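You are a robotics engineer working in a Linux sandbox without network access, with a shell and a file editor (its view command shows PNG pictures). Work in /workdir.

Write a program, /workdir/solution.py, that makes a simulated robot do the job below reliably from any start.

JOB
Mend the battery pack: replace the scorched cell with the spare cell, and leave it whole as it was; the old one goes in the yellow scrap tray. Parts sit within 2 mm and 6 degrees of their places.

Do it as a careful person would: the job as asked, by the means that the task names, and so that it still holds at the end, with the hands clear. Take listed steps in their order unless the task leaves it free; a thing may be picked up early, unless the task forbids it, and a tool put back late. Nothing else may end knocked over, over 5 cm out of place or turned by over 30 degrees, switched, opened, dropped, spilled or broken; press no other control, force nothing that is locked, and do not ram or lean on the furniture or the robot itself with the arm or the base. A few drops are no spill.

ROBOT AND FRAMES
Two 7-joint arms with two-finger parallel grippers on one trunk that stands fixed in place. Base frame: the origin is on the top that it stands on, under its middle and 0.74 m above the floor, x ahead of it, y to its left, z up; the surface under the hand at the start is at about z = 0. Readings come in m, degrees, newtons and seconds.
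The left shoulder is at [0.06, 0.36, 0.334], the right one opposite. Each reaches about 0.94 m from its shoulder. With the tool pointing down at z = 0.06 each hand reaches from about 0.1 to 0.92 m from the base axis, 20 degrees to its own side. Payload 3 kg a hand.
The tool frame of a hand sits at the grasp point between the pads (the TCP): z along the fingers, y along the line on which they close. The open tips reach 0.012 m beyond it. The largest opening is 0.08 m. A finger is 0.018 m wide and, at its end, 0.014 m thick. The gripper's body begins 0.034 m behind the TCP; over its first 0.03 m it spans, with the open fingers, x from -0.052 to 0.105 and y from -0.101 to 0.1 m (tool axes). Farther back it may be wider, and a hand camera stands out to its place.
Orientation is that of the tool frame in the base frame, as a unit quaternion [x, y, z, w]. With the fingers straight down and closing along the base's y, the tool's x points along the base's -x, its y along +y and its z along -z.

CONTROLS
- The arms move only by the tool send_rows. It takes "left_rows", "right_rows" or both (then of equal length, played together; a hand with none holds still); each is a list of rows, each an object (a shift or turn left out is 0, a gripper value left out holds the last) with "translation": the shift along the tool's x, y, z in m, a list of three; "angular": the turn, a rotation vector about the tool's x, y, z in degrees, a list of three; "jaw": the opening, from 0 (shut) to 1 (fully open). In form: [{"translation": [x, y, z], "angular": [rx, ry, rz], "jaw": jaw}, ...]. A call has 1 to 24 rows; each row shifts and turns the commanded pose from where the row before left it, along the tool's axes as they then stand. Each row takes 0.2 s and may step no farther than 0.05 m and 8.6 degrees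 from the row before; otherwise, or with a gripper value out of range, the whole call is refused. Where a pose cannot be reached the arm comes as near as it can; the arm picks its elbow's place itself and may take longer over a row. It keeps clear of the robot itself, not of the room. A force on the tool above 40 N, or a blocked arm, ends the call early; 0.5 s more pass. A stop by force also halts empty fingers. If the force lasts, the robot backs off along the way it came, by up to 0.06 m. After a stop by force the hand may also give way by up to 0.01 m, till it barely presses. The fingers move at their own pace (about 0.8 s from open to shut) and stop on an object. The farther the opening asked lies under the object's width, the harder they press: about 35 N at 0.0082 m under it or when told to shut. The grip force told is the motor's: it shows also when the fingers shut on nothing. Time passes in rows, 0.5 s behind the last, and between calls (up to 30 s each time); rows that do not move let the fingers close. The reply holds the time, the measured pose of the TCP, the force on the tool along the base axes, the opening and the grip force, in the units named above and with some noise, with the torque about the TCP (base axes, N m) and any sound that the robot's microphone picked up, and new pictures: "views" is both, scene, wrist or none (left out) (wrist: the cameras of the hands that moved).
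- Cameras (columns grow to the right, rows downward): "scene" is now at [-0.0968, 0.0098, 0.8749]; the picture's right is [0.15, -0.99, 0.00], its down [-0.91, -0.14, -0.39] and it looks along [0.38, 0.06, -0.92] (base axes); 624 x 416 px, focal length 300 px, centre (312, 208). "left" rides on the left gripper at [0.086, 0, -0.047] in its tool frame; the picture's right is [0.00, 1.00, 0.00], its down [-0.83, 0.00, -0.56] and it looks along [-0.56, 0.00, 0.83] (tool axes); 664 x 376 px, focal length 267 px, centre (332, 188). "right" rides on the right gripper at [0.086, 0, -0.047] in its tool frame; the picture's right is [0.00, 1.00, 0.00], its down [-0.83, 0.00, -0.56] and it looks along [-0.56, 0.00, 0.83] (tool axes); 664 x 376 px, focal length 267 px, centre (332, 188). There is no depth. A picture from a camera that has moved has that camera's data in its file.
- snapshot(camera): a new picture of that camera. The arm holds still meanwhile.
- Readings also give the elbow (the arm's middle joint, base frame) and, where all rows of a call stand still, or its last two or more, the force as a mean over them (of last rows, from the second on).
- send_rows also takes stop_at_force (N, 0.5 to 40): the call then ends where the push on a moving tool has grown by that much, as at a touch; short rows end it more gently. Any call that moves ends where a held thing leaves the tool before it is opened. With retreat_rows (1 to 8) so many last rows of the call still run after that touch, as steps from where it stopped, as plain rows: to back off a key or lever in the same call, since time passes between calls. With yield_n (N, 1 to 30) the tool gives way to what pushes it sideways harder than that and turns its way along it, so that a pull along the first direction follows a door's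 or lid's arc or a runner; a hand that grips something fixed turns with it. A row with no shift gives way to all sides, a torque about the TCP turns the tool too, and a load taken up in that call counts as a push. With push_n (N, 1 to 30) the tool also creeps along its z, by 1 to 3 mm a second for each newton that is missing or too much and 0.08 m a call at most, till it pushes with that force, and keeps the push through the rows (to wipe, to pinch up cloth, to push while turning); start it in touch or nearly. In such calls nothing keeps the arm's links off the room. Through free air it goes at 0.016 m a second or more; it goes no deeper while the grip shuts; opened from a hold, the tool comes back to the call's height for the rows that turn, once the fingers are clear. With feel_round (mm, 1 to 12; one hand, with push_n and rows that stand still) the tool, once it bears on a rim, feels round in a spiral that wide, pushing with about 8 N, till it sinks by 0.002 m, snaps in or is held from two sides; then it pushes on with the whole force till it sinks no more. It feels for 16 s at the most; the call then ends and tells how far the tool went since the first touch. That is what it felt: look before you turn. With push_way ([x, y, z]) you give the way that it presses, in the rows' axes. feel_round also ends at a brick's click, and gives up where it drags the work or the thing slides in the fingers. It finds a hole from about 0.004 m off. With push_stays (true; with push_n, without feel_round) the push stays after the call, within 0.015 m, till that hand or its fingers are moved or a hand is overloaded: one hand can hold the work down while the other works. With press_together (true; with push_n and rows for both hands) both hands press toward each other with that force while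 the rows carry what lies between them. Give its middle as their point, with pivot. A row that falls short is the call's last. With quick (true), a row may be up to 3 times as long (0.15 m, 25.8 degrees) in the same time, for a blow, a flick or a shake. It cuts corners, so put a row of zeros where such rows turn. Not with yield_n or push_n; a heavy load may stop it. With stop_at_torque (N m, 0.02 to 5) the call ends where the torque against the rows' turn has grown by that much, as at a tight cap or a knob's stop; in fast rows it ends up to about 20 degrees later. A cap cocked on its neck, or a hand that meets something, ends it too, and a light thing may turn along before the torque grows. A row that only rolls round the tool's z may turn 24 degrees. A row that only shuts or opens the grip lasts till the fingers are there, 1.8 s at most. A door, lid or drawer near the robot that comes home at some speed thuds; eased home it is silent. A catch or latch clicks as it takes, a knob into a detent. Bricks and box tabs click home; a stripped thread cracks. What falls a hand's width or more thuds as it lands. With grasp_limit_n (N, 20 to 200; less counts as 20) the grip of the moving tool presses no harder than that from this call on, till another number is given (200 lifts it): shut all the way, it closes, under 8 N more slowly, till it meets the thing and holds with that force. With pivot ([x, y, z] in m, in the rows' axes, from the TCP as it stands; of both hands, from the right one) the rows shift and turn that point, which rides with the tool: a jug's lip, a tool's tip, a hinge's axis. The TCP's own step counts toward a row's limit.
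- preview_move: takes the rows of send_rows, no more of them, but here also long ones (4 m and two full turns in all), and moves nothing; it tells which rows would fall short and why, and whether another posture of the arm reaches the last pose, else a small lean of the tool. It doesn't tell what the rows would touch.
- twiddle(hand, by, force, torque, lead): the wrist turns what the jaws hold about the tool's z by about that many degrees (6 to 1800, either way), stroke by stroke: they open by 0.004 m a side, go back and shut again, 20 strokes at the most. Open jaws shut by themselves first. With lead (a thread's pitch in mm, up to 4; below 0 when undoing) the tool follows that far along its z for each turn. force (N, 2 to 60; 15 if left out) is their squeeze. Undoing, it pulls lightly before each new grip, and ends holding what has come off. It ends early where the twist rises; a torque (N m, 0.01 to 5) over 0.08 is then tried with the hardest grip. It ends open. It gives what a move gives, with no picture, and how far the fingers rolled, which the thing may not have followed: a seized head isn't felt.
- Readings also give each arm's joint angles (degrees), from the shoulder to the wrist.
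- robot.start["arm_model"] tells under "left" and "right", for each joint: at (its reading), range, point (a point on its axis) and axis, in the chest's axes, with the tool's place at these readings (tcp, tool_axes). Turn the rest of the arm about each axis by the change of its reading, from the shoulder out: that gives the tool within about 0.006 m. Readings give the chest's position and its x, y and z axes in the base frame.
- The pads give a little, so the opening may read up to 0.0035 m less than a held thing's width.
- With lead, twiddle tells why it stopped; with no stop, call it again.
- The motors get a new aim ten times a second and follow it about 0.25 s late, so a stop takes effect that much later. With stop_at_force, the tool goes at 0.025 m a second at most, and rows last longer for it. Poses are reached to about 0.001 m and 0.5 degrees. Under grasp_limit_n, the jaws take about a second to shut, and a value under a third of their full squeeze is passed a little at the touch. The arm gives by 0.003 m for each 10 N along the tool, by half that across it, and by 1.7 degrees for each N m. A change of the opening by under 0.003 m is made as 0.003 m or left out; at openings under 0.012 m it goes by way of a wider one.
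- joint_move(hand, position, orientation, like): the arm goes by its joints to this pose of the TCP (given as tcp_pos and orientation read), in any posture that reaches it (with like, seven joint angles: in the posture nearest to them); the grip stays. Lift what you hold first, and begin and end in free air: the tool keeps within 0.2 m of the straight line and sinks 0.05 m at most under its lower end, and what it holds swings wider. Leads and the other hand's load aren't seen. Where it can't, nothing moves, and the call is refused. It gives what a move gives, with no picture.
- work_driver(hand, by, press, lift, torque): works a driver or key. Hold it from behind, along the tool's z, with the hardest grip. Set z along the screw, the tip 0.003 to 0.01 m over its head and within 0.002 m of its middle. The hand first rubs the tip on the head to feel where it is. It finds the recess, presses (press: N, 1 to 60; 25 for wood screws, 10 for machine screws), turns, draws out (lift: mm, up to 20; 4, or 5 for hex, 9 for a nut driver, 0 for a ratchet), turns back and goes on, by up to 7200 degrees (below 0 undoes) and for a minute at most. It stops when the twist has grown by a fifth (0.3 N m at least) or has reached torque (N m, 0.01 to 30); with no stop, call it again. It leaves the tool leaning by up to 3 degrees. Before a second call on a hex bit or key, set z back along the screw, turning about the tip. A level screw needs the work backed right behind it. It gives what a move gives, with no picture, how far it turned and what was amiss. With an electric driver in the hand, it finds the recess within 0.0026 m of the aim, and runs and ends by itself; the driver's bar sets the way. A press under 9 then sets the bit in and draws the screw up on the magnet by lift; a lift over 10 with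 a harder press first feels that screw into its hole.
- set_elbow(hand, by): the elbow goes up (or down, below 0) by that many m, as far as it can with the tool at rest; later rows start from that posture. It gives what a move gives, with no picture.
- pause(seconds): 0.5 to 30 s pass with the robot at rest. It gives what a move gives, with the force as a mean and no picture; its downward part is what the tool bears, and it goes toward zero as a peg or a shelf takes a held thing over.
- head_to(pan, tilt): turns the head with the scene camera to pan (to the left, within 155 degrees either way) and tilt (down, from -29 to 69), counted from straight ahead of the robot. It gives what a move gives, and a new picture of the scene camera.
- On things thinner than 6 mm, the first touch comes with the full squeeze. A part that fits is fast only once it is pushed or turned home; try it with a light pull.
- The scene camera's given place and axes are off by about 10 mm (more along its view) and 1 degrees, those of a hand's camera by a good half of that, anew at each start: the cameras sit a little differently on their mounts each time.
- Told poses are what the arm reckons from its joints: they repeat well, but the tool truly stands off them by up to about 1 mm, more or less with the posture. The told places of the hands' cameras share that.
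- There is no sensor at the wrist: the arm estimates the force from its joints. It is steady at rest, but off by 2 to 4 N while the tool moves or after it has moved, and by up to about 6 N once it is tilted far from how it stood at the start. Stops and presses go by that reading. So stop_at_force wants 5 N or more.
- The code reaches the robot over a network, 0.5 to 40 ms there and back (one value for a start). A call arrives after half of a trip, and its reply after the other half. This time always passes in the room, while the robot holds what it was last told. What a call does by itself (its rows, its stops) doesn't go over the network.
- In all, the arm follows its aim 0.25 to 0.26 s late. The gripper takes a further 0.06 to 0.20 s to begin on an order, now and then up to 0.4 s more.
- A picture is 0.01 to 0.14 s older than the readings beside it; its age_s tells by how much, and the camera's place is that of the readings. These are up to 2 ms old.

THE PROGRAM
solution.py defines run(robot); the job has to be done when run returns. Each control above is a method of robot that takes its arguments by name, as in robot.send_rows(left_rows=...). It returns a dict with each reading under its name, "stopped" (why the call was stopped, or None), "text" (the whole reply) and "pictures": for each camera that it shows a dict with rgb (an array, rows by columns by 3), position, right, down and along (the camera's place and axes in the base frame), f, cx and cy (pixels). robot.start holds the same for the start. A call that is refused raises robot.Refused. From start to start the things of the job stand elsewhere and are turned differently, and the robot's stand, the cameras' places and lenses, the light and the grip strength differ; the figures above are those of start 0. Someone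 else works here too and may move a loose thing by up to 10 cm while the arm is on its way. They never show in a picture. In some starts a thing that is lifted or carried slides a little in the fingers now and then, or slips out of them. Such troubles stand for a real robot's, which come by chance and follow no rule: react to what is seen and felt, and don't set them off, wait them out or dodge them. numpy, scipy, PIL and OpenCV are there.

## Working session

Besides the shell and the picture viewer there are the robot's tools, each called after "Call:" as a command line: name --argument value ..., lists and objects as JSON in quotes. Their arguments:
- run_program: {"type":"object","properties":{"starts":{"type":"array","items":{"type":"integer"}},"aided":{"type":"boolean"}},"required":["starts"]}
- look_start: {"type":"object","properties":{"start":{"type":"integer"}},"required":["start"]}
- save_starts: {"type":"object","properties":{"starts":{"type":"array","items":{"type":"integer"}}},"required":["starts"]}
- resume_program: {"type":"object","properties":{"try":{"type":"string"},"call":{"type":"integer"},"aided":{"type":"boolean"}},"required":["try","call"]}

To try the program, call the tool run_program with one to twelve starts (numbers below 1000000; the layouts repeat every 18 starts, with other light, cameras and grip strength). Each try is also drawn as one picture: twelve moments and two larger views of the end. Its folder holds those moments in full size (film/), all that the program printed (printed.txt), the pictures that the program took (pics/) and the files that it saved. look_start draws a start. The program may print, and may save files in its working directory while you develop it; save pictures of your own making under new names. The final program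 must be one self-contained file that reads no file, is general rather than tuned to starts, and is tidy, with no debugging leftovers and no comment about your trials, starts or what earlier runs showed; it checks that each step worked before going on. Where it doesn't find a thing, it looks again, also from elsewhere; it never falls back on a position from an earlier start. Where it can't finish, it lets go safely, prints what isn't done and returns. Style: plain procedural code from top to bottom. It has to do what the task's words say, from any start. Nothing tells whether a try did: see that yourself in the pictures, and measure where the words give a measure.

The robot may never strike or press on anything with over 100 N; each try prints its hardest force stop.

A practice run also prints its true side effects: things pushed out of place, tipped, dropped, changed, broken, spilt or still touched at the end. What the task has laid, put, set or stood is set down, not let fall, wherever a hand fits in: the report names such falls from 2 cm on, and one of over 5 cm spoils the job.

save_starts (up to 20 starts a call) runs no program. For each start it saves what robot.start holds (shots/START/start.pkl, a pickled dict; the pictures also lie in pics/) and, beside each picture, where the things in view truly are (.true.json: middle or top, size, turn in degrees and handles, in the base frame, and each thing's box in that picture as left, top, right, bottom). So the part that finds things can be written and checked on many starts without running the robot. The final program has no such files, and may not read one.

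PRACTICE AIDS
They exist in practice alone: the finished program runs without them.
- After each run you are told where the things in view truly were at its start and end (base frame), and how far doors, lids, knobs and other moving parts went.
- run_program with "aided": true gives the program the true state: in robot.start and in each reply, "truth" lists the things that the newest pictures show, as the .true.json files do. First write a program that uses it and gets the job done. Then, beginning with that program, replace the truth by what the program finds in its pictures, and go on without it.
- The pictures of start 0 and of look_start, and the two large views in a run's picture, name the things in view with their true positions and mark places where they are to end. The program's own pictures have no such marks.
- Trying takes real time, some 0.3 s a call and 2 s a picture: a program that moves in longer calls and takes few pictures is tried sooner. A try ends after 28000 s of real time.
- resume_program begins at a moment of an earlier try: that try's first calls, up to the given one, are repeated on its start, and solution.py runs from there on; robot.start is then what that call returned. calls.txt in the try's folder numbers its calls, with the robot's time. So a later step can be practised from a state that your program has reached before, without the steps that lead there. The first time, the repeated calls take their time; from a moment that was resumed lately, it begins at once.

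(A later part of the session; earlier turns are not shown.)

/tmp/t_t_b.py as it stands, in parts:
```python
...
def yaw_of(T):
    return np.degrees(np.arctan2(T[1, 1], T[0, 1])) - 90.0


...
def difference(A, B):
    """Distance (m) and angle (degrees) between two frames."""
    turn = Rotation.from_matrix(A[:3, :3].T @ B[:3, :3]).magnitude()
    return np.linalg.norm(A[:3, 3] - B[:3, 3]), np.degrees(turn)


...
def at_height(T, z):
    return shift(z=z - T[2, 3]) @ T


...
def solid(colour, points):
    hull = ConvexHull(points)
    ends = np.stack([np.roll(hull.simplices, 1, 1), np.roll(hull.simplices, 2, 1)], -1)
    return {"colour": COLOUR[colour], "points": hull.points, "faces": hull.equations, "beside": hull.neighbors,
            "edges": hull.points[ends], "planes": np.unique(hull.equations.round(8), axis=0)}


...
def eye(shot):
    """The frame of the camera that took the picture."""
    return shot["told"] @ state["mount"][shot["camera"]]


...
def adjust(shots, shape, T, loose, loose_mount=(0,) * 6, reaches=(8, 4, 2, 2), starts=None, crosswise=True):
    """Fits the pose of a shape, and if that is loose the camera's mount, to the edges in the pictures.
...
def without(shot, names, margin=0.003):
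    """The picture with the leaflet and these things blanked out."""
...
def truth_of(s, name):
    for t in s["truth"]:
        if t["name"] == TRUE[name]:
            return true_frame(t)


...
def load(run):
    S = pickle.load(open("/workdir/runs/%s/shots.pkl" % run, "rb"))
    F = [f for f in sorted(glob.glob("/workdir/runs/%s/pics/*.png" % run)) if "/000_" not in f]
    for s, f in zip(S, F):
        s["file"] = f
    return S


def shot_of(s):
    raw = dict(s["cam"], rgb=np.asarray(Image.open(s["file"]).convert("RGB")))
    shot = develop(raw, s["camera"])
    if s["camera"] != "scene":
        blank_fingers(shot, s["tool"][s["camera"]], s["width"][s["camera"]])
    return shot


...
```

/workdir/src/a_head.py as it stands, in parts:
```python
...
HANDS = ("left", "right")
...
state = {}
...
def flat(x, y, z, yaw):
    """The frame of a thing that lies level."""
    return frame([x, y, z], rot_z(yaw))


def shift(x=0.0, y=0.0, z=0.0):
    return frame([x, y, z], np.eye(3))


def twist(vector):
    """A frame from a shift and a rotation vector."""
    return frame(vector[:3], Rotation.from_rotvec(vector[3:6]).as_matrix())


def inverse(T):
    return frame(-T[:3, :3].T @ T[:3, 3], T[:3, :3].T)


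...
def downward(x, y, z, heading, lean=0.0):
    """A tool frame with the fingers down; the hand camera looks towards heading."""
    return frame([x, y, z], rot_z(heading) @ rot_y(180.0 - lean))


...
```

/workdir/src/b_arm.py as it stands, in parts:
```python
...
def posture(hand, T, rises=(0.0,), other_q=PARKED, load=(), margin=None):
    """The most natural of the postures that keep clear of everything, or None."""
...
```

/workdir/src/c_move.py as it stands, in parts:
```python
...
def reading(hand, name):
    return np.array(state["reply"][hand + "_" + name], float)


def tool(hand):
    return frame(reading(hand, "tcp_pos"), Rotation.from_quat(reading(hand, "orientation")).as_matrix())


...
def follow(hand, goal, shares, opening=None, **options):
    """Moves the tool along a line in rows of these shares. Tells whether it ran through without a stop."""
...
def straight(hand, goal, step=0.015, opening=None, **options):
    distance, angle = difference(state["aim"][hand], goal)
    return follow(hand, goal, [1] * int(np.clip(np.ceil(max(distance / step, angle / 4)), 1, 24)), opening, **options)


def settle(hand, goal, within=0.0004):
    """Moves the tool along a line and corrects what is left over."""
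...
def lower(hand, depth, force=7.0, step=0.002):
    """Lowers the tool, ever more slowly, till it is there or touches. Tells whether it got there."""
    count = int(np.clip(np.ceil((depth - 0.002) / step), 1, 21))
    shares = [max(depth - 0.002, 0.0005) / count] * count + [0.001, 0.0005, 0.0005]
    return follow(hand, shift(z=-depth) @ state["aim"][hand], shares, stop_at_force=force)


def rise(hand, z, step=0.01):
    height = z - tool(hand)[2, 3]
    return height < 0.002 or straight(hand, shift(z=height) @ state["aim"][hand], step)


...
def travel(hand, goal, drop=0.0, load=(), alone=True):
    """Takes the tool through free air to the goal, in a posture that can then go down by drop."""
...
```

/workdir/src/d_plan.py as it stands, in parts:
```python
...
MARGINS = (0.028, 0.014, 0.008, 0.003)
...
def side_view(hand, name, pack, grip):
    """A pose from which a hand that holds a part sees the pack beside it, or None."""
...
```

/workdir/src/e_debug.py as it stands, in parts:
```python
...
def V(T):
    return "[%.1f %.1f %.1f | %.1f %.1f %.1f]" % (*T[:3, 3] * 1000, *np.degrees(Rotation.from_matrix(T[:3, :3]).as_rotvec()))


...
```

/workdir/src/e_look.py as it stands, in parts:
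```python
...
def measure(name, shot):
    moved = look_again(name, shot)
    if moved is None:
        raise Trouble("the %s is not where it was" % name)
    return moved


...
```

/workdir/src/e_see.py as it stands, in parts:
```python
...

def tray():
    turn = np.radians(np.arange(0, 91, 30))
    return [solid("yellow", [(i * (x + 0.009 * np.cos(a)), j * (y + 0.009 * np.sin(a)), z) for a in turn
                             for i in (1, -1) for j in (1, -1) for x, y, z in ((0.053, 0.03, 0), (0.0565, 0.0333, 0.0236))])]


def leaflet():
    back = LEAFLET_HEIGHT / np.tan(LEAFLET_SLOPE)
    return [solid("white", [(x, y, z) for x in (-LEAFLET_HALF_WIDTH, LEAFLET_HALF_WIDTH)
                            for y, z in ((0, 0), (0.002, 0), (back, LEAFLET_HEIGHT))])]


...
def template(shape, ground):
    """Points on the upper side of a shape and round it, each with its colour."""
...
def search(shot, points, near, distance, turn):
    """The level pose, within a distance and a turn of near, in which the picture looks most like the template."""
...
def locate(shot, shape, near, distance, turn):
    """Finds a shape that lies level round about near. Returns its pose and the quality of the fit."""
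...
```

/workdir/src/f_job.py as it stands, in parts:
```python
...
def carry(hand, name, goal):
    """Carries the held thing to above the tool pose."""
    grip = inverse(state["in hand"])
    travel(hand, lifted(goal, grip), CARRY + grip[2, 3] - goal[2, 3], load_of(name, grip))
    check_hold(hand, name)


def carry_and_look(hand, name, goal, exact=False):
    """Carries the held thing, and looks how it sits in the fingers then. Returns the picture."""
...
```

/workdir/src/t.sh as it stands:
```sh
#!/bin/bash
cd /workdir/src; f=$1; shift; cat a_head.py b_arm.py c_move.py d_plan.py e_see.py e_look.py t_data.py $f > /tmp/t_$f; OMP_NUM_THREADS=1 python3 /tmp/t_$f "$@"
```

View /workdir/v/a1.png

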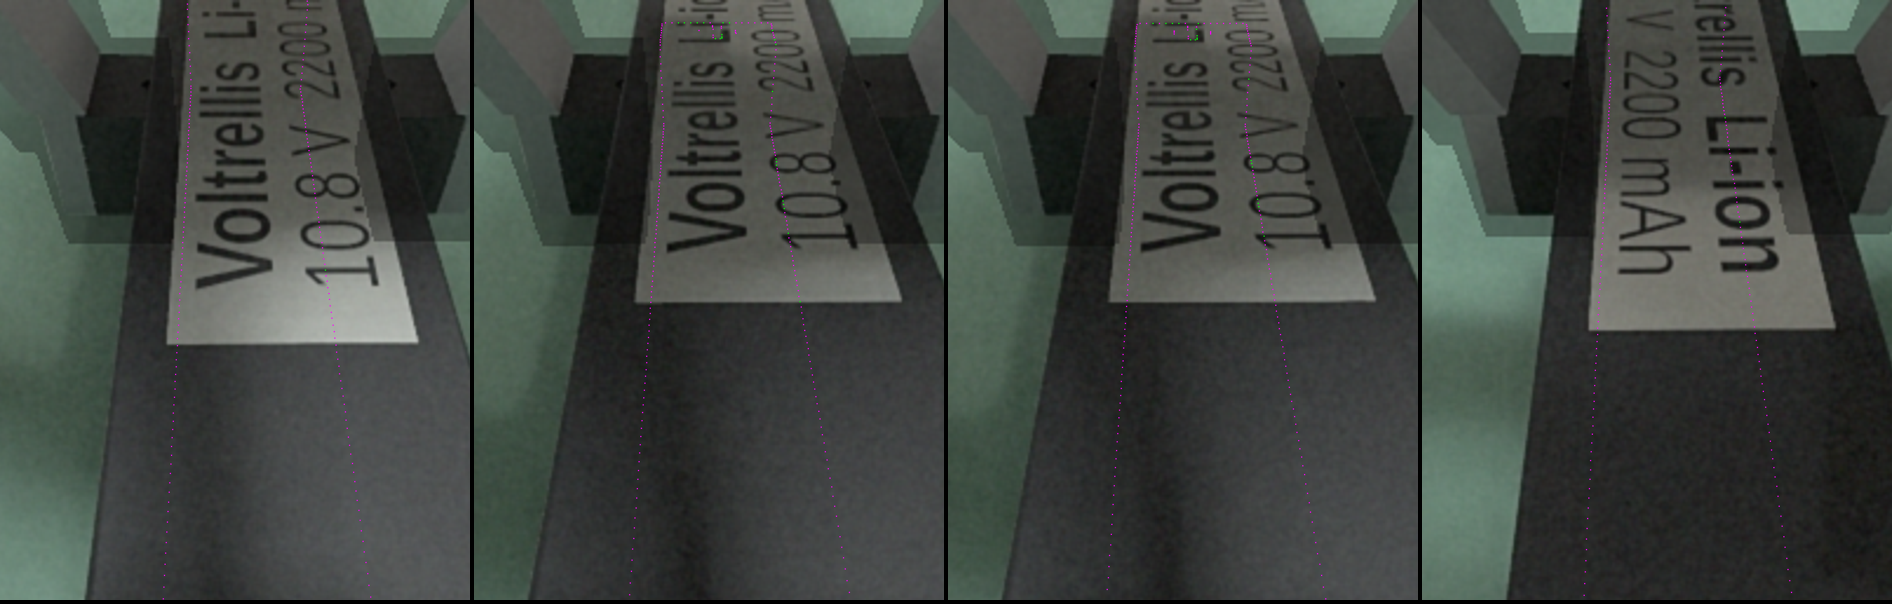

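```bash
cd /workdir/runs; awk '$2>340 && $2<356' 020_start67/calls.txt; awk '$2>412 && $2<422' 020_start67/calls.txt; cat ../src/t_res.py | head -20; python3 - <<'E'
import json
for t in json.load(open('/workdir/shots/0/pics/000_scene.true.json'))['things']: print(t['name'],t.get('size'))
E
```

```text
212 342.6 s joint_move
213 342.6 s snapshot
214 345.8 s send_rows
215 345.9 s snapshot
216 346.8 s send_rows
217 347.5 s send_rows
218 348.2 s send_rows
219 348.9 s send_rows
220 351.6 s send_rows
221 353.1 s send_rows
222 354.8 s send_rows
223 354.8 s snapshot
264 412.8 s send_rows
265 412.8 s snapshot
266 413.7 s send_rows
267 414.4 s send_rows
268 415.1 s send_rows
269 415.8 s send_rows
270 419.4 s send_rows
271 420.3 s send_rows
272 421.2 s send_rows
shape = shell() + cover(0.008)
ims = []
for r in RUNS[:2]:
    out = calibrate_run(load(r), shape)
    shots, F = out["left"]
    for sh in shots:
        T, q = adjust([sh], shape, F, (0.01, 0.01, 0.01, 0.02, 0.02, 0.02), reaches=(3, 2))
        found, miss, w = state["last"]
        print(V(inverse(F) @ T), "rms %.2f" % np.sqrt(np.mean(miss[w > 0.5] ** 2)))
        if r == RUNS[0] and len(ims) < 4:
            im = Image.fromarray(np.clip(sh["rgb"] - 8, 0, 255).astype(np.uint8)).resize((664 * 2, 376 * 2))
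            d = ImageDraw.Draw(im)
            pts, px, n, w = found[0]
            for p, nn, m in zip(px, n, miss):
                a = (p + 0.5) * 2; b = a - nn * m * 20
                d.line([*a, *b], fill=(255, 0, 0))
            lo, hi = px.min(0) * 2 - 25, px.max(0) * 2 + 25
            ims.append(im.crop((*lo, *hi)))
sheet(ims, "/workdir/v/a1.png", 1400)
battery pack shell [0.26, 0.034, 0.031]
spare cell [0.064, 0.018, 0.018]
pack cover [0.215, 0.034, 0.023]
scrap [0.124, 0.079]
leaflet [0.42, 0.193, 0.265]
spare cell rest [0.076, 0.036, 0.007]
yellow scrap tray [0.13, 0.085, 0.025]
```

```bash
cd /workdir/src; cat > x_play.py <<'E'


def run(robot):
    import pickle
    s = pickle.load(open("/workdir/runs/020_start67/shots.pkl", "rb"))[59]["state"]
    state.clear()
    state.update(robot=robot, reply=robot.start, sounds=[], margin=MARGINS[1], chance=np.random.default_rng(0), failed=[], scrapped=True, width=0.034)
    state.update(s)
    state["aim"] = {hand: tool(hand) for hand in HANDS}
    hand, name = "right", "cover"
    rel = lambda: V(inverse(state["at"]["pack"]) @ tool(hand) @ state["in hand"])
    rise(hand, 0.057)
    def side():
        view = side_view(hand, name, state["at"]["pack"], inverse(state["in hand"]))
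        before = state["at"]["pack"]
        measure("pack", carry_and_look(hand, name, view, True))
        print("pack moved", V(inverse(before) @ state["at"]["pack"]), "in hand", V(state["in hand"] @ flat(0,0,0,0))[:22])
    side()
    for z, d in ((0.024, 0.004), (0.024, -0.004), (0.012, 0.004), (0.012, -0.004)):
        g = state["at"]["pack"] @ shift(z=z) @ inverse(state["in hand"])
        carry(hand, name, g)
        aim = top = shift(z=0.034 - z) @ g
        for _ in range(4):
            straight(hand, aim, 0.01)
            print("  settle", rel())
            aim = top @ inverse(tool(hand)) @ state["aim"][hand]
        ok = lower(hand, 0.034 - z)
        print("down", ok, rel())
        if ok:
            way = state["at"]["pack"][:3, 0] * d
            follow(hand, shift(*way) @ state["aim"][hand], [1] * 6)
            print("pushed", rel(), reading(hand, "force"))
        rise(hand, 0.057, 0.005)
        side()
E
cat a_head.py b_arm.py c_move.py d_plan.py e_see.py e_look.py e_debug.py f_job.py x_play.py > ../solution.py
python3 - <<'E'
import pickle,numpy as np
s=pickle.load(open("/workdir/runs/020_start67/shots.pkl","rb"))[59]["state"]
t=open('/workdir/solution.py').read()
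import base64
t=t.replace('pickle.load(open("/workdir/runs/020_start67/shots.pkl", "rb"))[59]["state"]','pickle.loads(__import__("base64").b64decode(%r))'%base64.b64encode(pickle.dumps(s)))
open('/workdir/solution.py','w').write(t)
E
```

```text
(no output)
```

Call:
resume_program --try "020_start67" --call 265 --aided true

```text
start 67: the program ran to its end; ended at 469 s after 41 calls; force stops 0; side effects: pk cover is still touched; picture: runs/021_start67/film.png
truly, at the start (base frame, m): battery pack shell middle [0.201, 0.1, 0.016], turned -102.0 degrees; spare cell middle [0.181, -0.101, 0.009], turned 155.0 degrees; pack cover middle [0.201, 0.1, 0.02], turned -102.0 degrees; scrap top [0.382, 0.089, 0.004], turned 146.0 degrees; leaflet middle [0.616, 0.066, 0.133], turned -92.0 degrees; yellow scrap tray middle [0.382, 0.089, 0.013], turned 146.0 degrees; spare cell rest middle [0.278, -0.115, 0.003], turned -90.0 degrees
truly, at the end (base frame, m): battery pack shell middle [0.234, 0.104, 0.016], turned -102.0 degrees; lithium cell middle [0.25, 0.175, 0.012], turned -102.0 degrees; spare cell middle [0.234, 0.105, 0.012], turned -102.0 degrees; lithium cell middle [0.219, 0.033, 0.012], turned -102.0 degrees; protection board middle [0.234, 0.104, 0.025], turned -102.0 degrees; pack cover middle [0.285, 0.038, 0.052], turned -102.0 degrees; scorched cell middle [0.382, 0.083, 0.013], turned -35.0 degrees; scrap top [0.382, 0.089, 0.004], turned 146.0 degrees; yellow scrap tray middle [0.382, 0.089, 0.013], turned 146.0 degrees; leaflet middle [0.616, 0.066, 0.133], turned -92.0 degrees
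pack moved [-0.1 -0.1 0.0 | 0.0 0.0 -0.0] in hand [-1.0 0.1 17.7 | 179.9
  settle [-0.9 0.0 33.9 | -0.0 -0.3 0.0]
  settle [0.2 0.1 34.5 | -0.1 0.1 -0.1]
  settle [0.0 0.2 34.6 | -0.1 0.1 -0.0]
  settle [0.4 0.3 33.1 | 0.5 -0.2 0.4]
down True [-0.1 0.2 24.0 | 0.5 -0.2 0.4]
pushed [3.2 0.2 24.0 | 0.4 -0.4 0.3] [1.5 4.2 2.9]
pack moved [4.9 -0.4 0.0 | 0.0 0.0 0.2] in hand [-0.5 0.1 17.6 | 179.9
  settle [-0.5 0.6 34.7 | 0.0 -0.3 0.2]
  settle [-0.0 -0.1 34.0 | -0.1 0.2 -0.3]
  settle [0.1 0.0 33.9 | -0.1 -0.2 0.2]
  settle [-0.3 0.3 34.0 | 0.3 0.2 0.2]
down True [0.2 0.2 24.1 | 0.3 0.2 0.2]
pushed [-4.5 0.7 24.0 | 0.1 0.2 0.2] [-0.3 -0.4 -0.5]
pack moved [-4.4 0.0 0.0 | 0.0 0.0 0.0] in hand [-0.7 0.2 17.6 | 179.9
  settle [-0.8 0.3 33.7 | 0.3 -0.1 0.1]
  settle [-0.6 0.2 34.6 | -0.2 -0.2 0.1]
  settle [0.5 0.3 34.5 | -0.2 -0.1 0.1]
  settle [-0.3 0.1 33.2 | 0.3 -0.2 -0.4]
down False [-0.2 0.0 28.7 | 0.3 -0.2 -0.4]
pack moved [0.0 0.2 0.0 | 0.0 0.0 0.1] in hand [-0.9 0.0 17.5 | 179.8
  settle [-0.0 -0.6 35.0 | -0.3 0.4 0.1]
  settle [-0.2 0.4 33.6 | 0.2 -0.1 0.1]
  settle [-0.3 0.3 33.4 | 0.2 -0.1 0.1]
  settle [-0.0 -0.8 34.4 | -0.3 -0.1 0.1]
down True [0.8 -0.7 12.3 | -0.3 -0.1 0.1]
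pushed [-3.7 -0.9 12.9 | -0.3 0.0 0.1] [-0.5  1.  -0.5]
pack moved [-2.8 0.1 0.0 | 0.0 0.0 0.1] in hand [-0.3 0.1 17.4 | 179.8
```

```bash
cd /workdir/src; cat > x_set.py <<'E'


def run(robot):
    state.clear()
    state.update(robot=robot, reply=robot.start, sounds=[], margin=MARGINS[0], chance=np.random.default_rng(0), failed=[], calibrated=set(HANDS), at={})
    state["aim"] = {hand: tool(hand) for hand in HANDS}
    state["leaflet"] = flat(0.42, 0.06, 0, -90)
    for hand in HANDS:
        rise(hand, 0.34, 0.03)
    rng = np.random.default_rng(1)
    res = {}
    n = 0
    for hand in HANDS:
      k = 0
      while k < 9:
        goal = downward(rng.uniform(0.2, 0.33), rng.uniform(-0.05, 0.1), 0.07, rng.uniform(-130, -60) + 180 * rng.integers(2))
        if posture(hand, goal, (0, 0.04)) is None:
            continue
        k += 1
        for how in ("none", "settle", "stage1", "stage.6", "stage.6x2"):
            travel(hand, shift(z=0.04) @ goal @ shift(-0.03, 0.04 * rng.choice([-1, 1])))
            travel(hand, shift(z=0.03) @ goal)
            top = shift(z=0.015) @ goal
            if how == "none":
                straight(hand, top)
            elif how == "settle":
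                settle(hand, top)
            else:
                gain = 1 if how == "stage1" else 0.6
                fix = np.zeros(6)
                for h in (0.009, 0.006, 0.003, 0) if how != "stage.6x2" else (0.008, 0.004, 0):
                    want = shift(z=h) @ top
                    straight(hand, want @ twist(fix))
                    E = inverse(want) @ tool(hand)
                    fix -= gain * np.append(E[:3, 3], Rotation.from_matrix(E[:3, :3]).as_rotvec())
            lower(hand, 0.015)
            E = inverse(goal) @ tool(hand)
            res.setdefault(how, []).append(np.append(E[:3, 3] * 1000, np.degrees(Rotation.from_matrix(E[:3, :3]).as_rotvec())))
    for how, v in res.items():
        print(how, "rms", np.sqrt(np.mean(np.square(v), 0)).round(2), "max", np.abs(v).max(0).round(1))
E
cat a_head.py b_arm.py c_move.py d_plan.py e_see.py e_look.py e_debug.py f_job.py x_set.py > ../solution.py
```

```text
(no output)
```

Call:
run_program --starts '[0]' --aided true

```text
start 0: the program crashed; ended at 4 s after 3 calls; force stops 0; side effects: none; picture: runs/022_start0/film.png
truly, at the start (base frame, m): battery pack shell middle [0.283, 0.005, 0.016], turned -53.0 degrees; spare cell middle [0.214, -0.267, 0.009], turned 174.0 degrees; pack cover middle [0.283, 0.005, 0.02], turned -53.0 degrees; scrap top [0.285, 0.25, 0.004], turned -52.0 degrees; leaflet middle [0.532, 0.058, 0.133], turned -91.0 degrees; spare cell rest middle [0.278, -0.165, 0.003], turned -90.0 degrees; yellow scrap tray middle [0.285, 0.25, 0.013], turned -52.0 degrees
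truly, at the end (base frame, m): battery pack shell middle [0.283, 0.005, 0.016], turned -53.0 degrees; spare cell middle [0.214, -0.267, 0.009], turned 174.0 degrees; pack cover middle [0.283, 0.005, 0.02], turned -53.0 degrees; scrap top [0.285, 0.25, 0.004], turned -52.0 degrees; leaflet middle [0.532, 0.058, 0.133], turned -91.0 degrees
Traceback (most recent call last):
  File "solution.py", line 1579, in run
    travel(hand, shift(z=0.04) @ goal @ shift(-0.03, 0.04 * rng.choice([-1, 1])))
    ~~~~~~^^^^^^^^^^^^^^^^^^^^^^^^^^^^^^^^^^^^^^^^^^^^^^^^^^^^^^^^^^^^^^^^^^^^^^^
  File "solution.py", line 417, in travel
    raise Trouble("the %s hand cannot reach its next place" % hand)
<run_path>.Trouble: the left hand cannot reach its next place
```

```bash
cd /workdir/src; python3 - <<'E'
s=open('x_set.py').read()
s=s.replace("if posture(hand, goal, (0, 0.04)) is None:","if any(posture(hand, goal @ shift(*o), (0, 0.04)) is None for o in ((0,0),(-0.03,0.04),(-0.03,-0.04))):")
open('x_set.py','w').write(s)
E
cat a_head.py b_arm.py c_move.py d_plan.py e_see.py e_look.py e_debug.py f_job.py x_set.py > ../solution.py
```

```text
(no output)
```

Call:
run_program --starts '[0]' --aided true

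```text
start 0: the program ran to its end; ended at 722 s after 542 calls; force stops 0; side effects: none; picture: runs/023_start0/film.png
truly, at the start (base frame, m): battery pack shell middle [0.283, 0.005, 0.016], turned -53.0 degrees; spare cell middle [0.214, -0.267, 0.009], turned 174.0 degrees; pack cover middle [0.283, 0.005, 0.02], turned -53.0 degrees; scrap top [0.285, 0.25, 0.004], turned -52.0 degrees; leaflet middle [0.532, 0.058, 0.133], turned -91.0 degrees; spare cell rest middle [0.278, -0.165, 0.003], turned -90.0 degrees; yellow scrap tray middle [0.285, 0.25, 0.013], turned -52.0 degrees
truly, at the end (base frame, m): battery pack shell middle [0.283, 0.005, 0.016], turned -53.0 degrees; spare cell middle [0.214, -0.267, 0.009], turned 174.0 degrees; pack cover middle [0.283, 0.005, 0.02], turned -53.0 degrees; scrap top [0.285, 0.25, 0.004], turned -52.0 degrees; yellow scrap tray middle [0.285, 0.25, 0.013], turned -52.0 degrees; spare cell rest middle [0.278, -0.165, 0.003], turned -90.0 degrees; leaflet middle [0.532, 0.058, 0.133], turned -91.0 degrees
none rms [0.29 0.21 0.48 0.13 0.09 0.16] max [0.7 0.4 1.2 0.2 0.2 0.4]
settle rms [0.38 0.31 0.59 0.18 0.16 0.19] max [0.7 0.7 1.3 0.4 0.4 0.4]
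stage1 rms [0.31 0.39 0.42 0.25 0.19 0.19] max [0.7 0.8 0.8 0.6 0.4 0.5]
stage.6 rms [0.25 0.3  0.46 0.16 0.14 0.13] max [0.6 0.6 1.1 0.4 0.3 0.3]
stage.6x2 rms [0.35 0.22 0.49 0.15 0.12 0.11] max [0.7 0.4 0.9 0.3 0.2 0.3]
```

```bash
cd /workdir/runs; sed -n '/could not be lifted/,+12p' 020_start75/log.txt | cut -c1-170; echo; sed -n '/scorched is not in/,+16p' 020_start68/log.txt | cut -c1-150; grep -h -B4 "scorched is not in" 020_start68/log.txt | cut -c1-170; grep -B7 "scorched is not where" 020_start74/log.txt | cut -c1-170;  grep -h "left the tool" 020*/log.txt | grep ">>" | cut -c1-90
```

```text
[ 144.1] TROUBLE the cover could not be lifted (stopped in row 6 (left hand): the held thing left the tool; the commanded pose is now the measured one)
[ 144.1] STEP take_cover_off
[ 154.5] leaflet (0.4925 0.1150 0.0000 -104.1) 0.60 None
[ 154.5] see #19 right survey : pack q 0.43 (0.2093 0.0793 0.0001 -61.9)  err [0.7 -0.1 -0.4 | 0.0 -0.0 0.1] tilt 0 
[ 154.5] see #19 right survey : cover q 0.48 (0.1997 0.1014 0.0007 -61.2)  err [-23.2 1.8 -8.8 | -0.0 0.0 0.8] tilt 0 
[ 154.5] see #19 right survey : spare q 0.92 (0.1975 -0.0761 0.0000 176.6)  err [-0.5 0.0 0.0 | -0.0 -0.0 -0.4] tilt 0 
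[ 154.5] see #19 right survey : tray q 0.67 (0.3434 0.1192 -0.0008 -163.1)  err [2.1 -1.9 -1.3 | 0.0 -0.1 -0.1] tilt 0 
[ 164.6] leaflet (0.4925 0.1175 0.0000 -102.5) 0.74 None
[ 164.6] see #20 left survey : pack q 0.59 (0.2103 0.0800 -0.0000 -62.3)  err [0.6 1.1 -0.5 | -0.0 0.0 -0.3] tilt 0 
[ 164.6] STEP take_board_off
[ 164.6] move aside board right (0.0000 0.0000 0.0132 -180.0) to (0.2100 0.2400 0.0000 -62.3) 0.014
[ 174.2] see #21 right above board : pack q 0.10 (0.1714 0.1567 0.0001 -62.6) d [-86.0 1.2 0.1 | -0.0 0.0 -0.3] err [-85.4 2.8 -0.4 | -0.0 0.0 -0.6] tilt 0 
[ 174.2] TROUBLE the board is not where it was

[ 185.0] TROUBLE the scorched is not in the right hand
[ 185.0] STEP scrap_old_cell
[ 185.4]    >> send_rows stopped in row 1 (right hand): the held thing left the tool; the commanded pose is now the measured one
[ 191.5] leaflet (0.4275 0.1175 0.0000 -74.3) 0.85 None
[ 191.5] see #26 right survey : pack q 0.94 (0.2064 0.0800 -0.0005 -94.5)  err [0.1 -1.6 -1.0 | -0.0 -0.0 -0.5] tilt 0 
[ 191.5] see #26 right survey : cover q 1.00 (0.3298 -0.0199 -0.0002 -94.4)  err [-0.0 -1.2 -0.7 | 0.0 0.0 -0.4] tilt 0 
[ 191.5] see #26 right survey : board q 0.70 (0.1302 0.0801 0.0000 -94.2)  err [-0.1 -0.8 -0.5 | 0.0 -0.0 -0.2] tilt 0 
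[ 191.5] see #26 right survey : spare q 1.00 (0.3109 0.1602 0.0001 163.7)  err [1.1 0.1 0.1 | -0.0 -0.0 -0.3] tilt 0 
[ 191.5] see #26 right survey : scorched q 0.00 (0.1325 0.1250 0.0000 -89.8)  err [-40.7 -77.5 -3.0 | 0.0 0.0 4.2] tilt 61 
[ 191.5] see #26 right survey : tray q 0.88 (0.2279 0.3449 -0.0004 -84.5)   
[ 200.1] leaflet (0.4275 0.1200 0.0000 -73.5) 0.86 None
[ 200.1] see #27 left survey : scorched q 0.00 (0.1325 0.1250 0.0000 -89.8)  err [-40.7 -77.5 -3.0 | 0.0 0.0 4.2] tilt 61 
[ 202.9] leaflet (0.4300 0.1175 0.0000 -73.5) 0.76 [-0.8 1.0 0.0 | 0.0 0.0 0.5]
[ 202.9] see #28 left survey : scorched q 0.00 (0.1350 0.1275 0.0000 -89.8)  err [-43.4 -75.2 -3.0 | 0.0 0.0 4.2] tilt 61 
[ 208.3] leaflet (0.4300 0.1175 0.0000 -73.5) 0.83 None
[ 208.3] see #29 right survey : scorched q 0.00 (0.1350 0.1225 0.0000 -89.8)  err [-38.4 -74.9 -3.0 | 0.0 0.0 4.2] tilt 61 
[ 208.3] TROUBLE not found: scorched
[ 167.4] plan scorched right (0.0000 0.0000 0.0178 -180.0) (0.2292 0.3272 0.0040 5.3) 0.028
[ 175.1] see #24 right above scorched : pack q 0.88 (0.2075 0.0801 -0.0000 -94.5) d [0.6 0.2 -0.0 | 0.0 -0.0 -0.0] err [-0.0 -1.5 -0.5 | 0.0 -0.0 -0.5] tilt 0 
[ 177.2] see #25 right close scorched : pack q 0.82 (0.2075 0.0800 -0.0001 -94.5) d [0.2 -0.0 -0.1 | 0.0 -0.0 0.0] err [0.2 -1.5 -0.6 | 0.0 -0.0 -0.5] tilt 0 
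[ 182.9] grip right scorched 0.0167 43.1 [-0.2 -0.5 -0.2] (0.2069 0.0804 0.0208 85.7)
[ 185.0] TROUBLE the scorched is not in the right hand
[ 221.5] see #28 right survey : cover q 0.92 (0.3485 -0.0597 0.0001 -57.8)  err [0.6 -2.2 -0.4 | -0.0 0.0 0.2] tilt 0 
[ 221.5] see #28 right survey : board q 0.78 (0.1495 0.1002 -0.0001 -127.3)  err [1.7 0.6 -0.6 | 0.0 -0.0 -0.3] tilt 0 
[ 221.5] see #28 right survey : spare q 0.88 (0.2264 -0.0831 0.0000 -92.2)  err [2.2 -1.5 0.0 | -0.0 -0.0 -0.2] tilt 0 
[ 221.5] see #28 right survey : scorched q 1.00 (0.3494 -0.2202 0.0001 -90.9)  err [2.2 -1.6 0.1 | -0.0 -0.0 0.1] tilt 33 
[ 221.5] see #28 right survey : tray q 0.94 (0.2356 0.2950 -0.0011 -78.0)   
[ 221.5] move aside scorched left (0.0000 0.0000 0.0188 0.0) to (0.4300 -0.3600 0.0000 -90.9) 0.014
[ 259.4] see #29 left above scorched : scorched q 0.38 (0.3730 -0.2138 -0.0001 -144.7) d [-6.7 23.5 -0.1 | -0.0 -0.0 -53.7] err [6.7 -2.1 -0.1 | 0.0 -0.0 11.3] tilt 169 
[ 259.4] TROUBLE the scorched is not where it was
[  96.7]    >> joint_move stopped (left hand): the held thing left the tool; the commanded
[ 185.4]    >> send_rows stopped in row 1 (right hand): the held thing left the tool; the 
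[ 150.2]    >> send_rows stopped in row 6 (right hand): the held thing left the tool; the 
[ 144.1]    >> send_rows stopped in row 6 (left hand): the held thing left the tool; the c
[ 230.8]    >> send_rows stopped in row 9 (left hand): the held thing left the tool; the c
```

```bash
cd /workdir/src; cat > t_b.py <<'E'
def tray2(p):
    turn = np.radians(np.arange(0, 91, 22.5))
    rings = ((p[0], p[1], p[2], 0), (p[3], p[4], p[5], p[6]), (p[3]-p[8], p[4]-p[8], p[5], p[7]))
    return [solid("yellow", [(i * (x - r + r * np.cos(a)), j * (y - r + r * np.sin(a)), z) for a in turn
                             for i in (1, -1) for j in (1, -1) for x, y, r, z in rings])]
data=[]
for f in sorted(glob.glob("/workdir/runs/020*")):
    n=0
    for s in load(f.split("/")[-1]):
        if s["tag"] in ("carry scorched","in tray") and truth_of(s,"tray") is not None and s["tool"][s["camera"]][1,3]>0.05 and n<3:
            if s["tag"]=="carry scorched" and n: continue
            state.update(s["state"]); sh=shot_of(s)
            for h,m in s["held"].items(): state["at"][m]=s["tool"][h]@state["in hand"]
            sh=without(sh,set(state["at"])-{"tray"}); sh["told"]=eye(sh); sh["camera"]="scene"
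            data.append((sh,at_height(truth_of(s,"tray"),0))); n+=1
state["mount"]["scene"]=np.eye(4)
print(len(data))
def score(p,say=False):
    shape=tray2(np.array(p)/1000); out=[]
    for sh,T in data:
        F,q=adjust([sh],shape,T,(0.002,0.002,0.0005,0,0,0.01),reaches=(5,3))
        _,miss,w=state["last"]; out.append((np.mean(np.minimum(abs(miss[w>0.3]),2.5)),q,*V(inverse(T)@F)[[0,1]]))
    if say: print(np.round(out,2).T)
    return np.mean(out,0)[0]
p=np.array([62,39.5,5,65,42.5,8,23,25,0.7]); best=score(p,True)
for step in (1,0.5,0.5,0.25):
    for i in range(9):
        for d in (step,-step):
            while True:
                t=p.copy(); t[i]+=d*(2 if i in (2,5) else 1)
                if t.min()<0 or t[7]<t[6]: break
                v=score(t)
                if v<best-0.002: p,best=t,v
                else: break
print(p,best); score(p,True)
E
timeout 550 ./t.sh t_b.py
```

```text
16
[[ 0.43  0.88  0.73  0.67  0.84  0.81  0.84  0.94  0.92  1.13   nan  0.56  0.78  1.16  0.26  0.68]
 [ 0.37  0.31  0.47  0.56  0.49  0.44  0.31  0.35  0.52  0.32  0.    0.3   0.52  0.34  0.74  0.52]
 [-0.1  -0.71  0.87  0.5   1.67  2.09 -0.51  0.01  1.22  1.17  0.    0.01 -1.24 -1.05 -0.92 -1.09]
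 [-1.22 -1.44 -0.33 -0.42 -0.18  0.6  -0.75  0.25  1.17 -0.2   0.    0.76  1.76  0.75  0.18  0.54]]
[62.  39.5  5.  65.  42.5  8.  23.  25.   0.7] nan
[[ 0.43  0.88  0.73  0.67  0.84  0.81  0.84  0.94  0.92  1.13   nan  0.56  0.78  1.16  0.26  0.68]
 [ 0.37  0.31  0.47  0.56  0.49  0.44  0.31  0.35  0.52  0.32  0.    0.3   0.52  0.34  0.74  0.52]
 [-0.1  -0.71  0.87  0.5   1.67  2.09 -0.51  0.01  1.22  1.17  0.    0.01 -1.24 -1.05 -0.92 -1.09]
 [-1.22 -1.44 -0.33 -0.42 -0.18  0.6  -0.75  0.25  1.17 -0.2   0.    0.76  1.76  0.75  0.18  0.54]]
numpy/_core/fromnumeric.py:3860: RuntimeWarning: Mean of empty slice.
  return _methods._mean(a, axis=axis, dtype=dtype,
numpy/_core/_methods.py:144: RuntimeWarning: invalid value encountered in scalar divide
  ret = ret.dtype.type(ret / rcount)
```

```bash
cd /workdir/src; sed -i 's/return np.mean(out,0)\[0\]/return np.nanmean(out,0)[0]/; s/best=score(p,True)/best=score(p)/; s/^print(len(data))/del data[10]/' t_b.py; timeout 570 ./t.sh t_b.py 2>&1 | tail -6
```

```text
[63.   40.75  5.   65.   42.5  10.   23.   25.    0.7 ] 0.6266052475102304
[[ 0.45  0.79  0.62  0.54  0.41  0.76  0.71  0.98  0.68  0.36  0.49  0.73  0.96  0.32  0.6 ]
 [ 0.61  0.43  0.61  0.58  0.73  0.52  0.48  0.36  0.59  0.75  0.41  0.56  0.5   0.8   0.63]
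 [-0.92 -1.2  -0.09 -0.37  0.58  1.08 -0.96 -1.2   0.3   0.68  0.04 -0.53 -0.75 -0.92 -0.42]
 [-1.16 -1.61 -0.25 -0.26 -0.25  0.76 -0.73 -0.01  1.24 -0.7   0.45  1.55  1.51  0.19  0.52]]
```

```bash
cd /workdir/src; python3 - <<'E'
s=open('e_see.py').read()
a=s.index('def tray():'); b=s.index('def leaflet():')
s=s[:a]+'''def tray():
    turn = np.radians(np.arange(0, 91, 22.5))
    rings = ((0.058, 0.0357, 0.005, 0), (0.055, 0.0325, 0.01, 0.023), (0.0543, 0.0318, 0.01, 0.025))
    return [solid("yellow", [(i * (x + r * np.cos(a)), j * (y + r * np.sin(a)), z) for a in turn
                             for i in (1, -1) for j in (1, -1) for x, y, r, z in rings])]


'''+s[b:]
open('e_see.py','w').write(s)
E
cat > t_b.py <<'E'
rng=np.random.default_rng(0); out={}
for f in sorted(glob.glob("/workdir/runs/020*")):
    n=0
    S=load(f.split("/")[-1]); T=next(at_height(truth_of(s,"tray"),0) for s in S[::-1] if truth_of(s,"tray") is not None) if any(truth_of(s,"tray") is not None for s in S) else None
    for k,s in enumerate(S):
        if T is not None and (s["tag"] in ("carry scorched","in tray") and difference(s["tool"][s["camera"]],T)[0]<0.1 and n<3 or k==11):
            if s["tag"]=="carry scorched" and n: continue
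            state.update(s["state"]); sh=shot_of(s)
            for h,m in s["held"].items(): state["at"][m]=s["tool"][h]@state["in hand"]
            sh=without(sh,set(state["at"])-{"tray"}); n+=k!=11
            near=shift(*rng.uniform(-0.03,0.03,2))@T
            G,sc=search(sh,template(tray(),"table"),near,0.12,90)
            F,q=locate(sh,tray(),near,0.12,90)
            e=lambda F:[*V(inverse(T)@F)[[0,1]],(yaw_of(F)-yaw_of(T)+90)%180-90]
            out.setdefault(s["tag"],[]).append([sc,*e(G),q,*e(F)])
for k,v in out.items(): print(k); print(np.round(v,1 if 0 else 2))
E
./t.sh t_b.py
```

```text
survey
[[ 0.63 -1.66 -1.36 -2.2   0.93 -0.24 -0.78 -0.4 ]
 [ 0.66 -1.85  0.24 -2.2   0.87 -1.71  1.61 -0.45]
 [ 0.72  0.39 -1.09  0.    0.91 -0.19 -2.07  0.32]
 [ 0.65  1.85 -1.39  0.    0.86  3.76 -3.47 -0.41]
 [ 0.65 -0.15 -0.79  0.    0.77  1.66 -2.65  0.03]
 [ 0.63  1.91  1.77  2.2   0.76  2.91  2.62 -0.52]
 [ 0.65 -0.24 -2.04  0.    0.55  1.58  0.12 -0.17]
 [ 0.71  1.15 -1.25  2.2   0.89  2.31 -1.38  0.17]
 [ 0.56 -1.43 -1.1   0.    0.68  0.43 -2.61 -0.03]
 [ 0.69  0.77 -0.62  0.    0.63  2.2  -2.41  0.11]
 [ 0.69 -3.54  3.38  0.    0.9  -2.14  2.68 -0.41]
 [ 0.67  0.64 -0.27  0.    0.8   2.99 -1.03  0.04]]
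carry scorched
[[  0.51   1.43  -0.48   0.     0.69 -10.86  -1.15  -0.25]
 [  0.46   0.52  -0.98  -2.2    0.58  -8.32  -0.32  -1.09]
 [  0.49   2.44  -0.93   0.     0.77   0.55  -0.23  -0.59]
 [  0.43   3.62  -0.66  -2.2    0.5  -14.96  -0.74  -0.04]
 [  0.52   1.31   0.71   0.     0.78   0.28   1.32  -0.23]
 [  0.48   1.42  -1.17   2.2    0.43   0.41  -0.14   1.08]
 [  0.53  -0.35   0.62   0.     0.45   0.03   0.5   -0.58]
 [  0.47  -4.93   0.96  -2.2    0.66   8.73   1.83  -0.57]
 [  0.46   1.49   0.09   0.     0.8   -0.99   0.19  -0.18]]
in tray
[[ 0.63  2.26 -1.95 -2.2   0.42 -6.98 -2.26 -1.38]
 [ 0.67  0.96  0.45 -2.2   0.57  0.89 -0.95 -1.21]
 [ 0.56  2.17  0.29  0.    0.35  4.05  0.52  1.35]
 [ 0.47 -0.64 -0.43  0.    0.43 -1.54 -0.24 -1.16]
 [ 0.64 -0.31  1.52  0.    0.46  0.58  1.81 -0.14]
 [ 0.65 -2.55  2.45 -2.2   0.67 -0.92  2.48 -0.7 ]
 [ 0.53  0.98  0.17  0.    0.62 -0.31  0.89 -0.66]]
```

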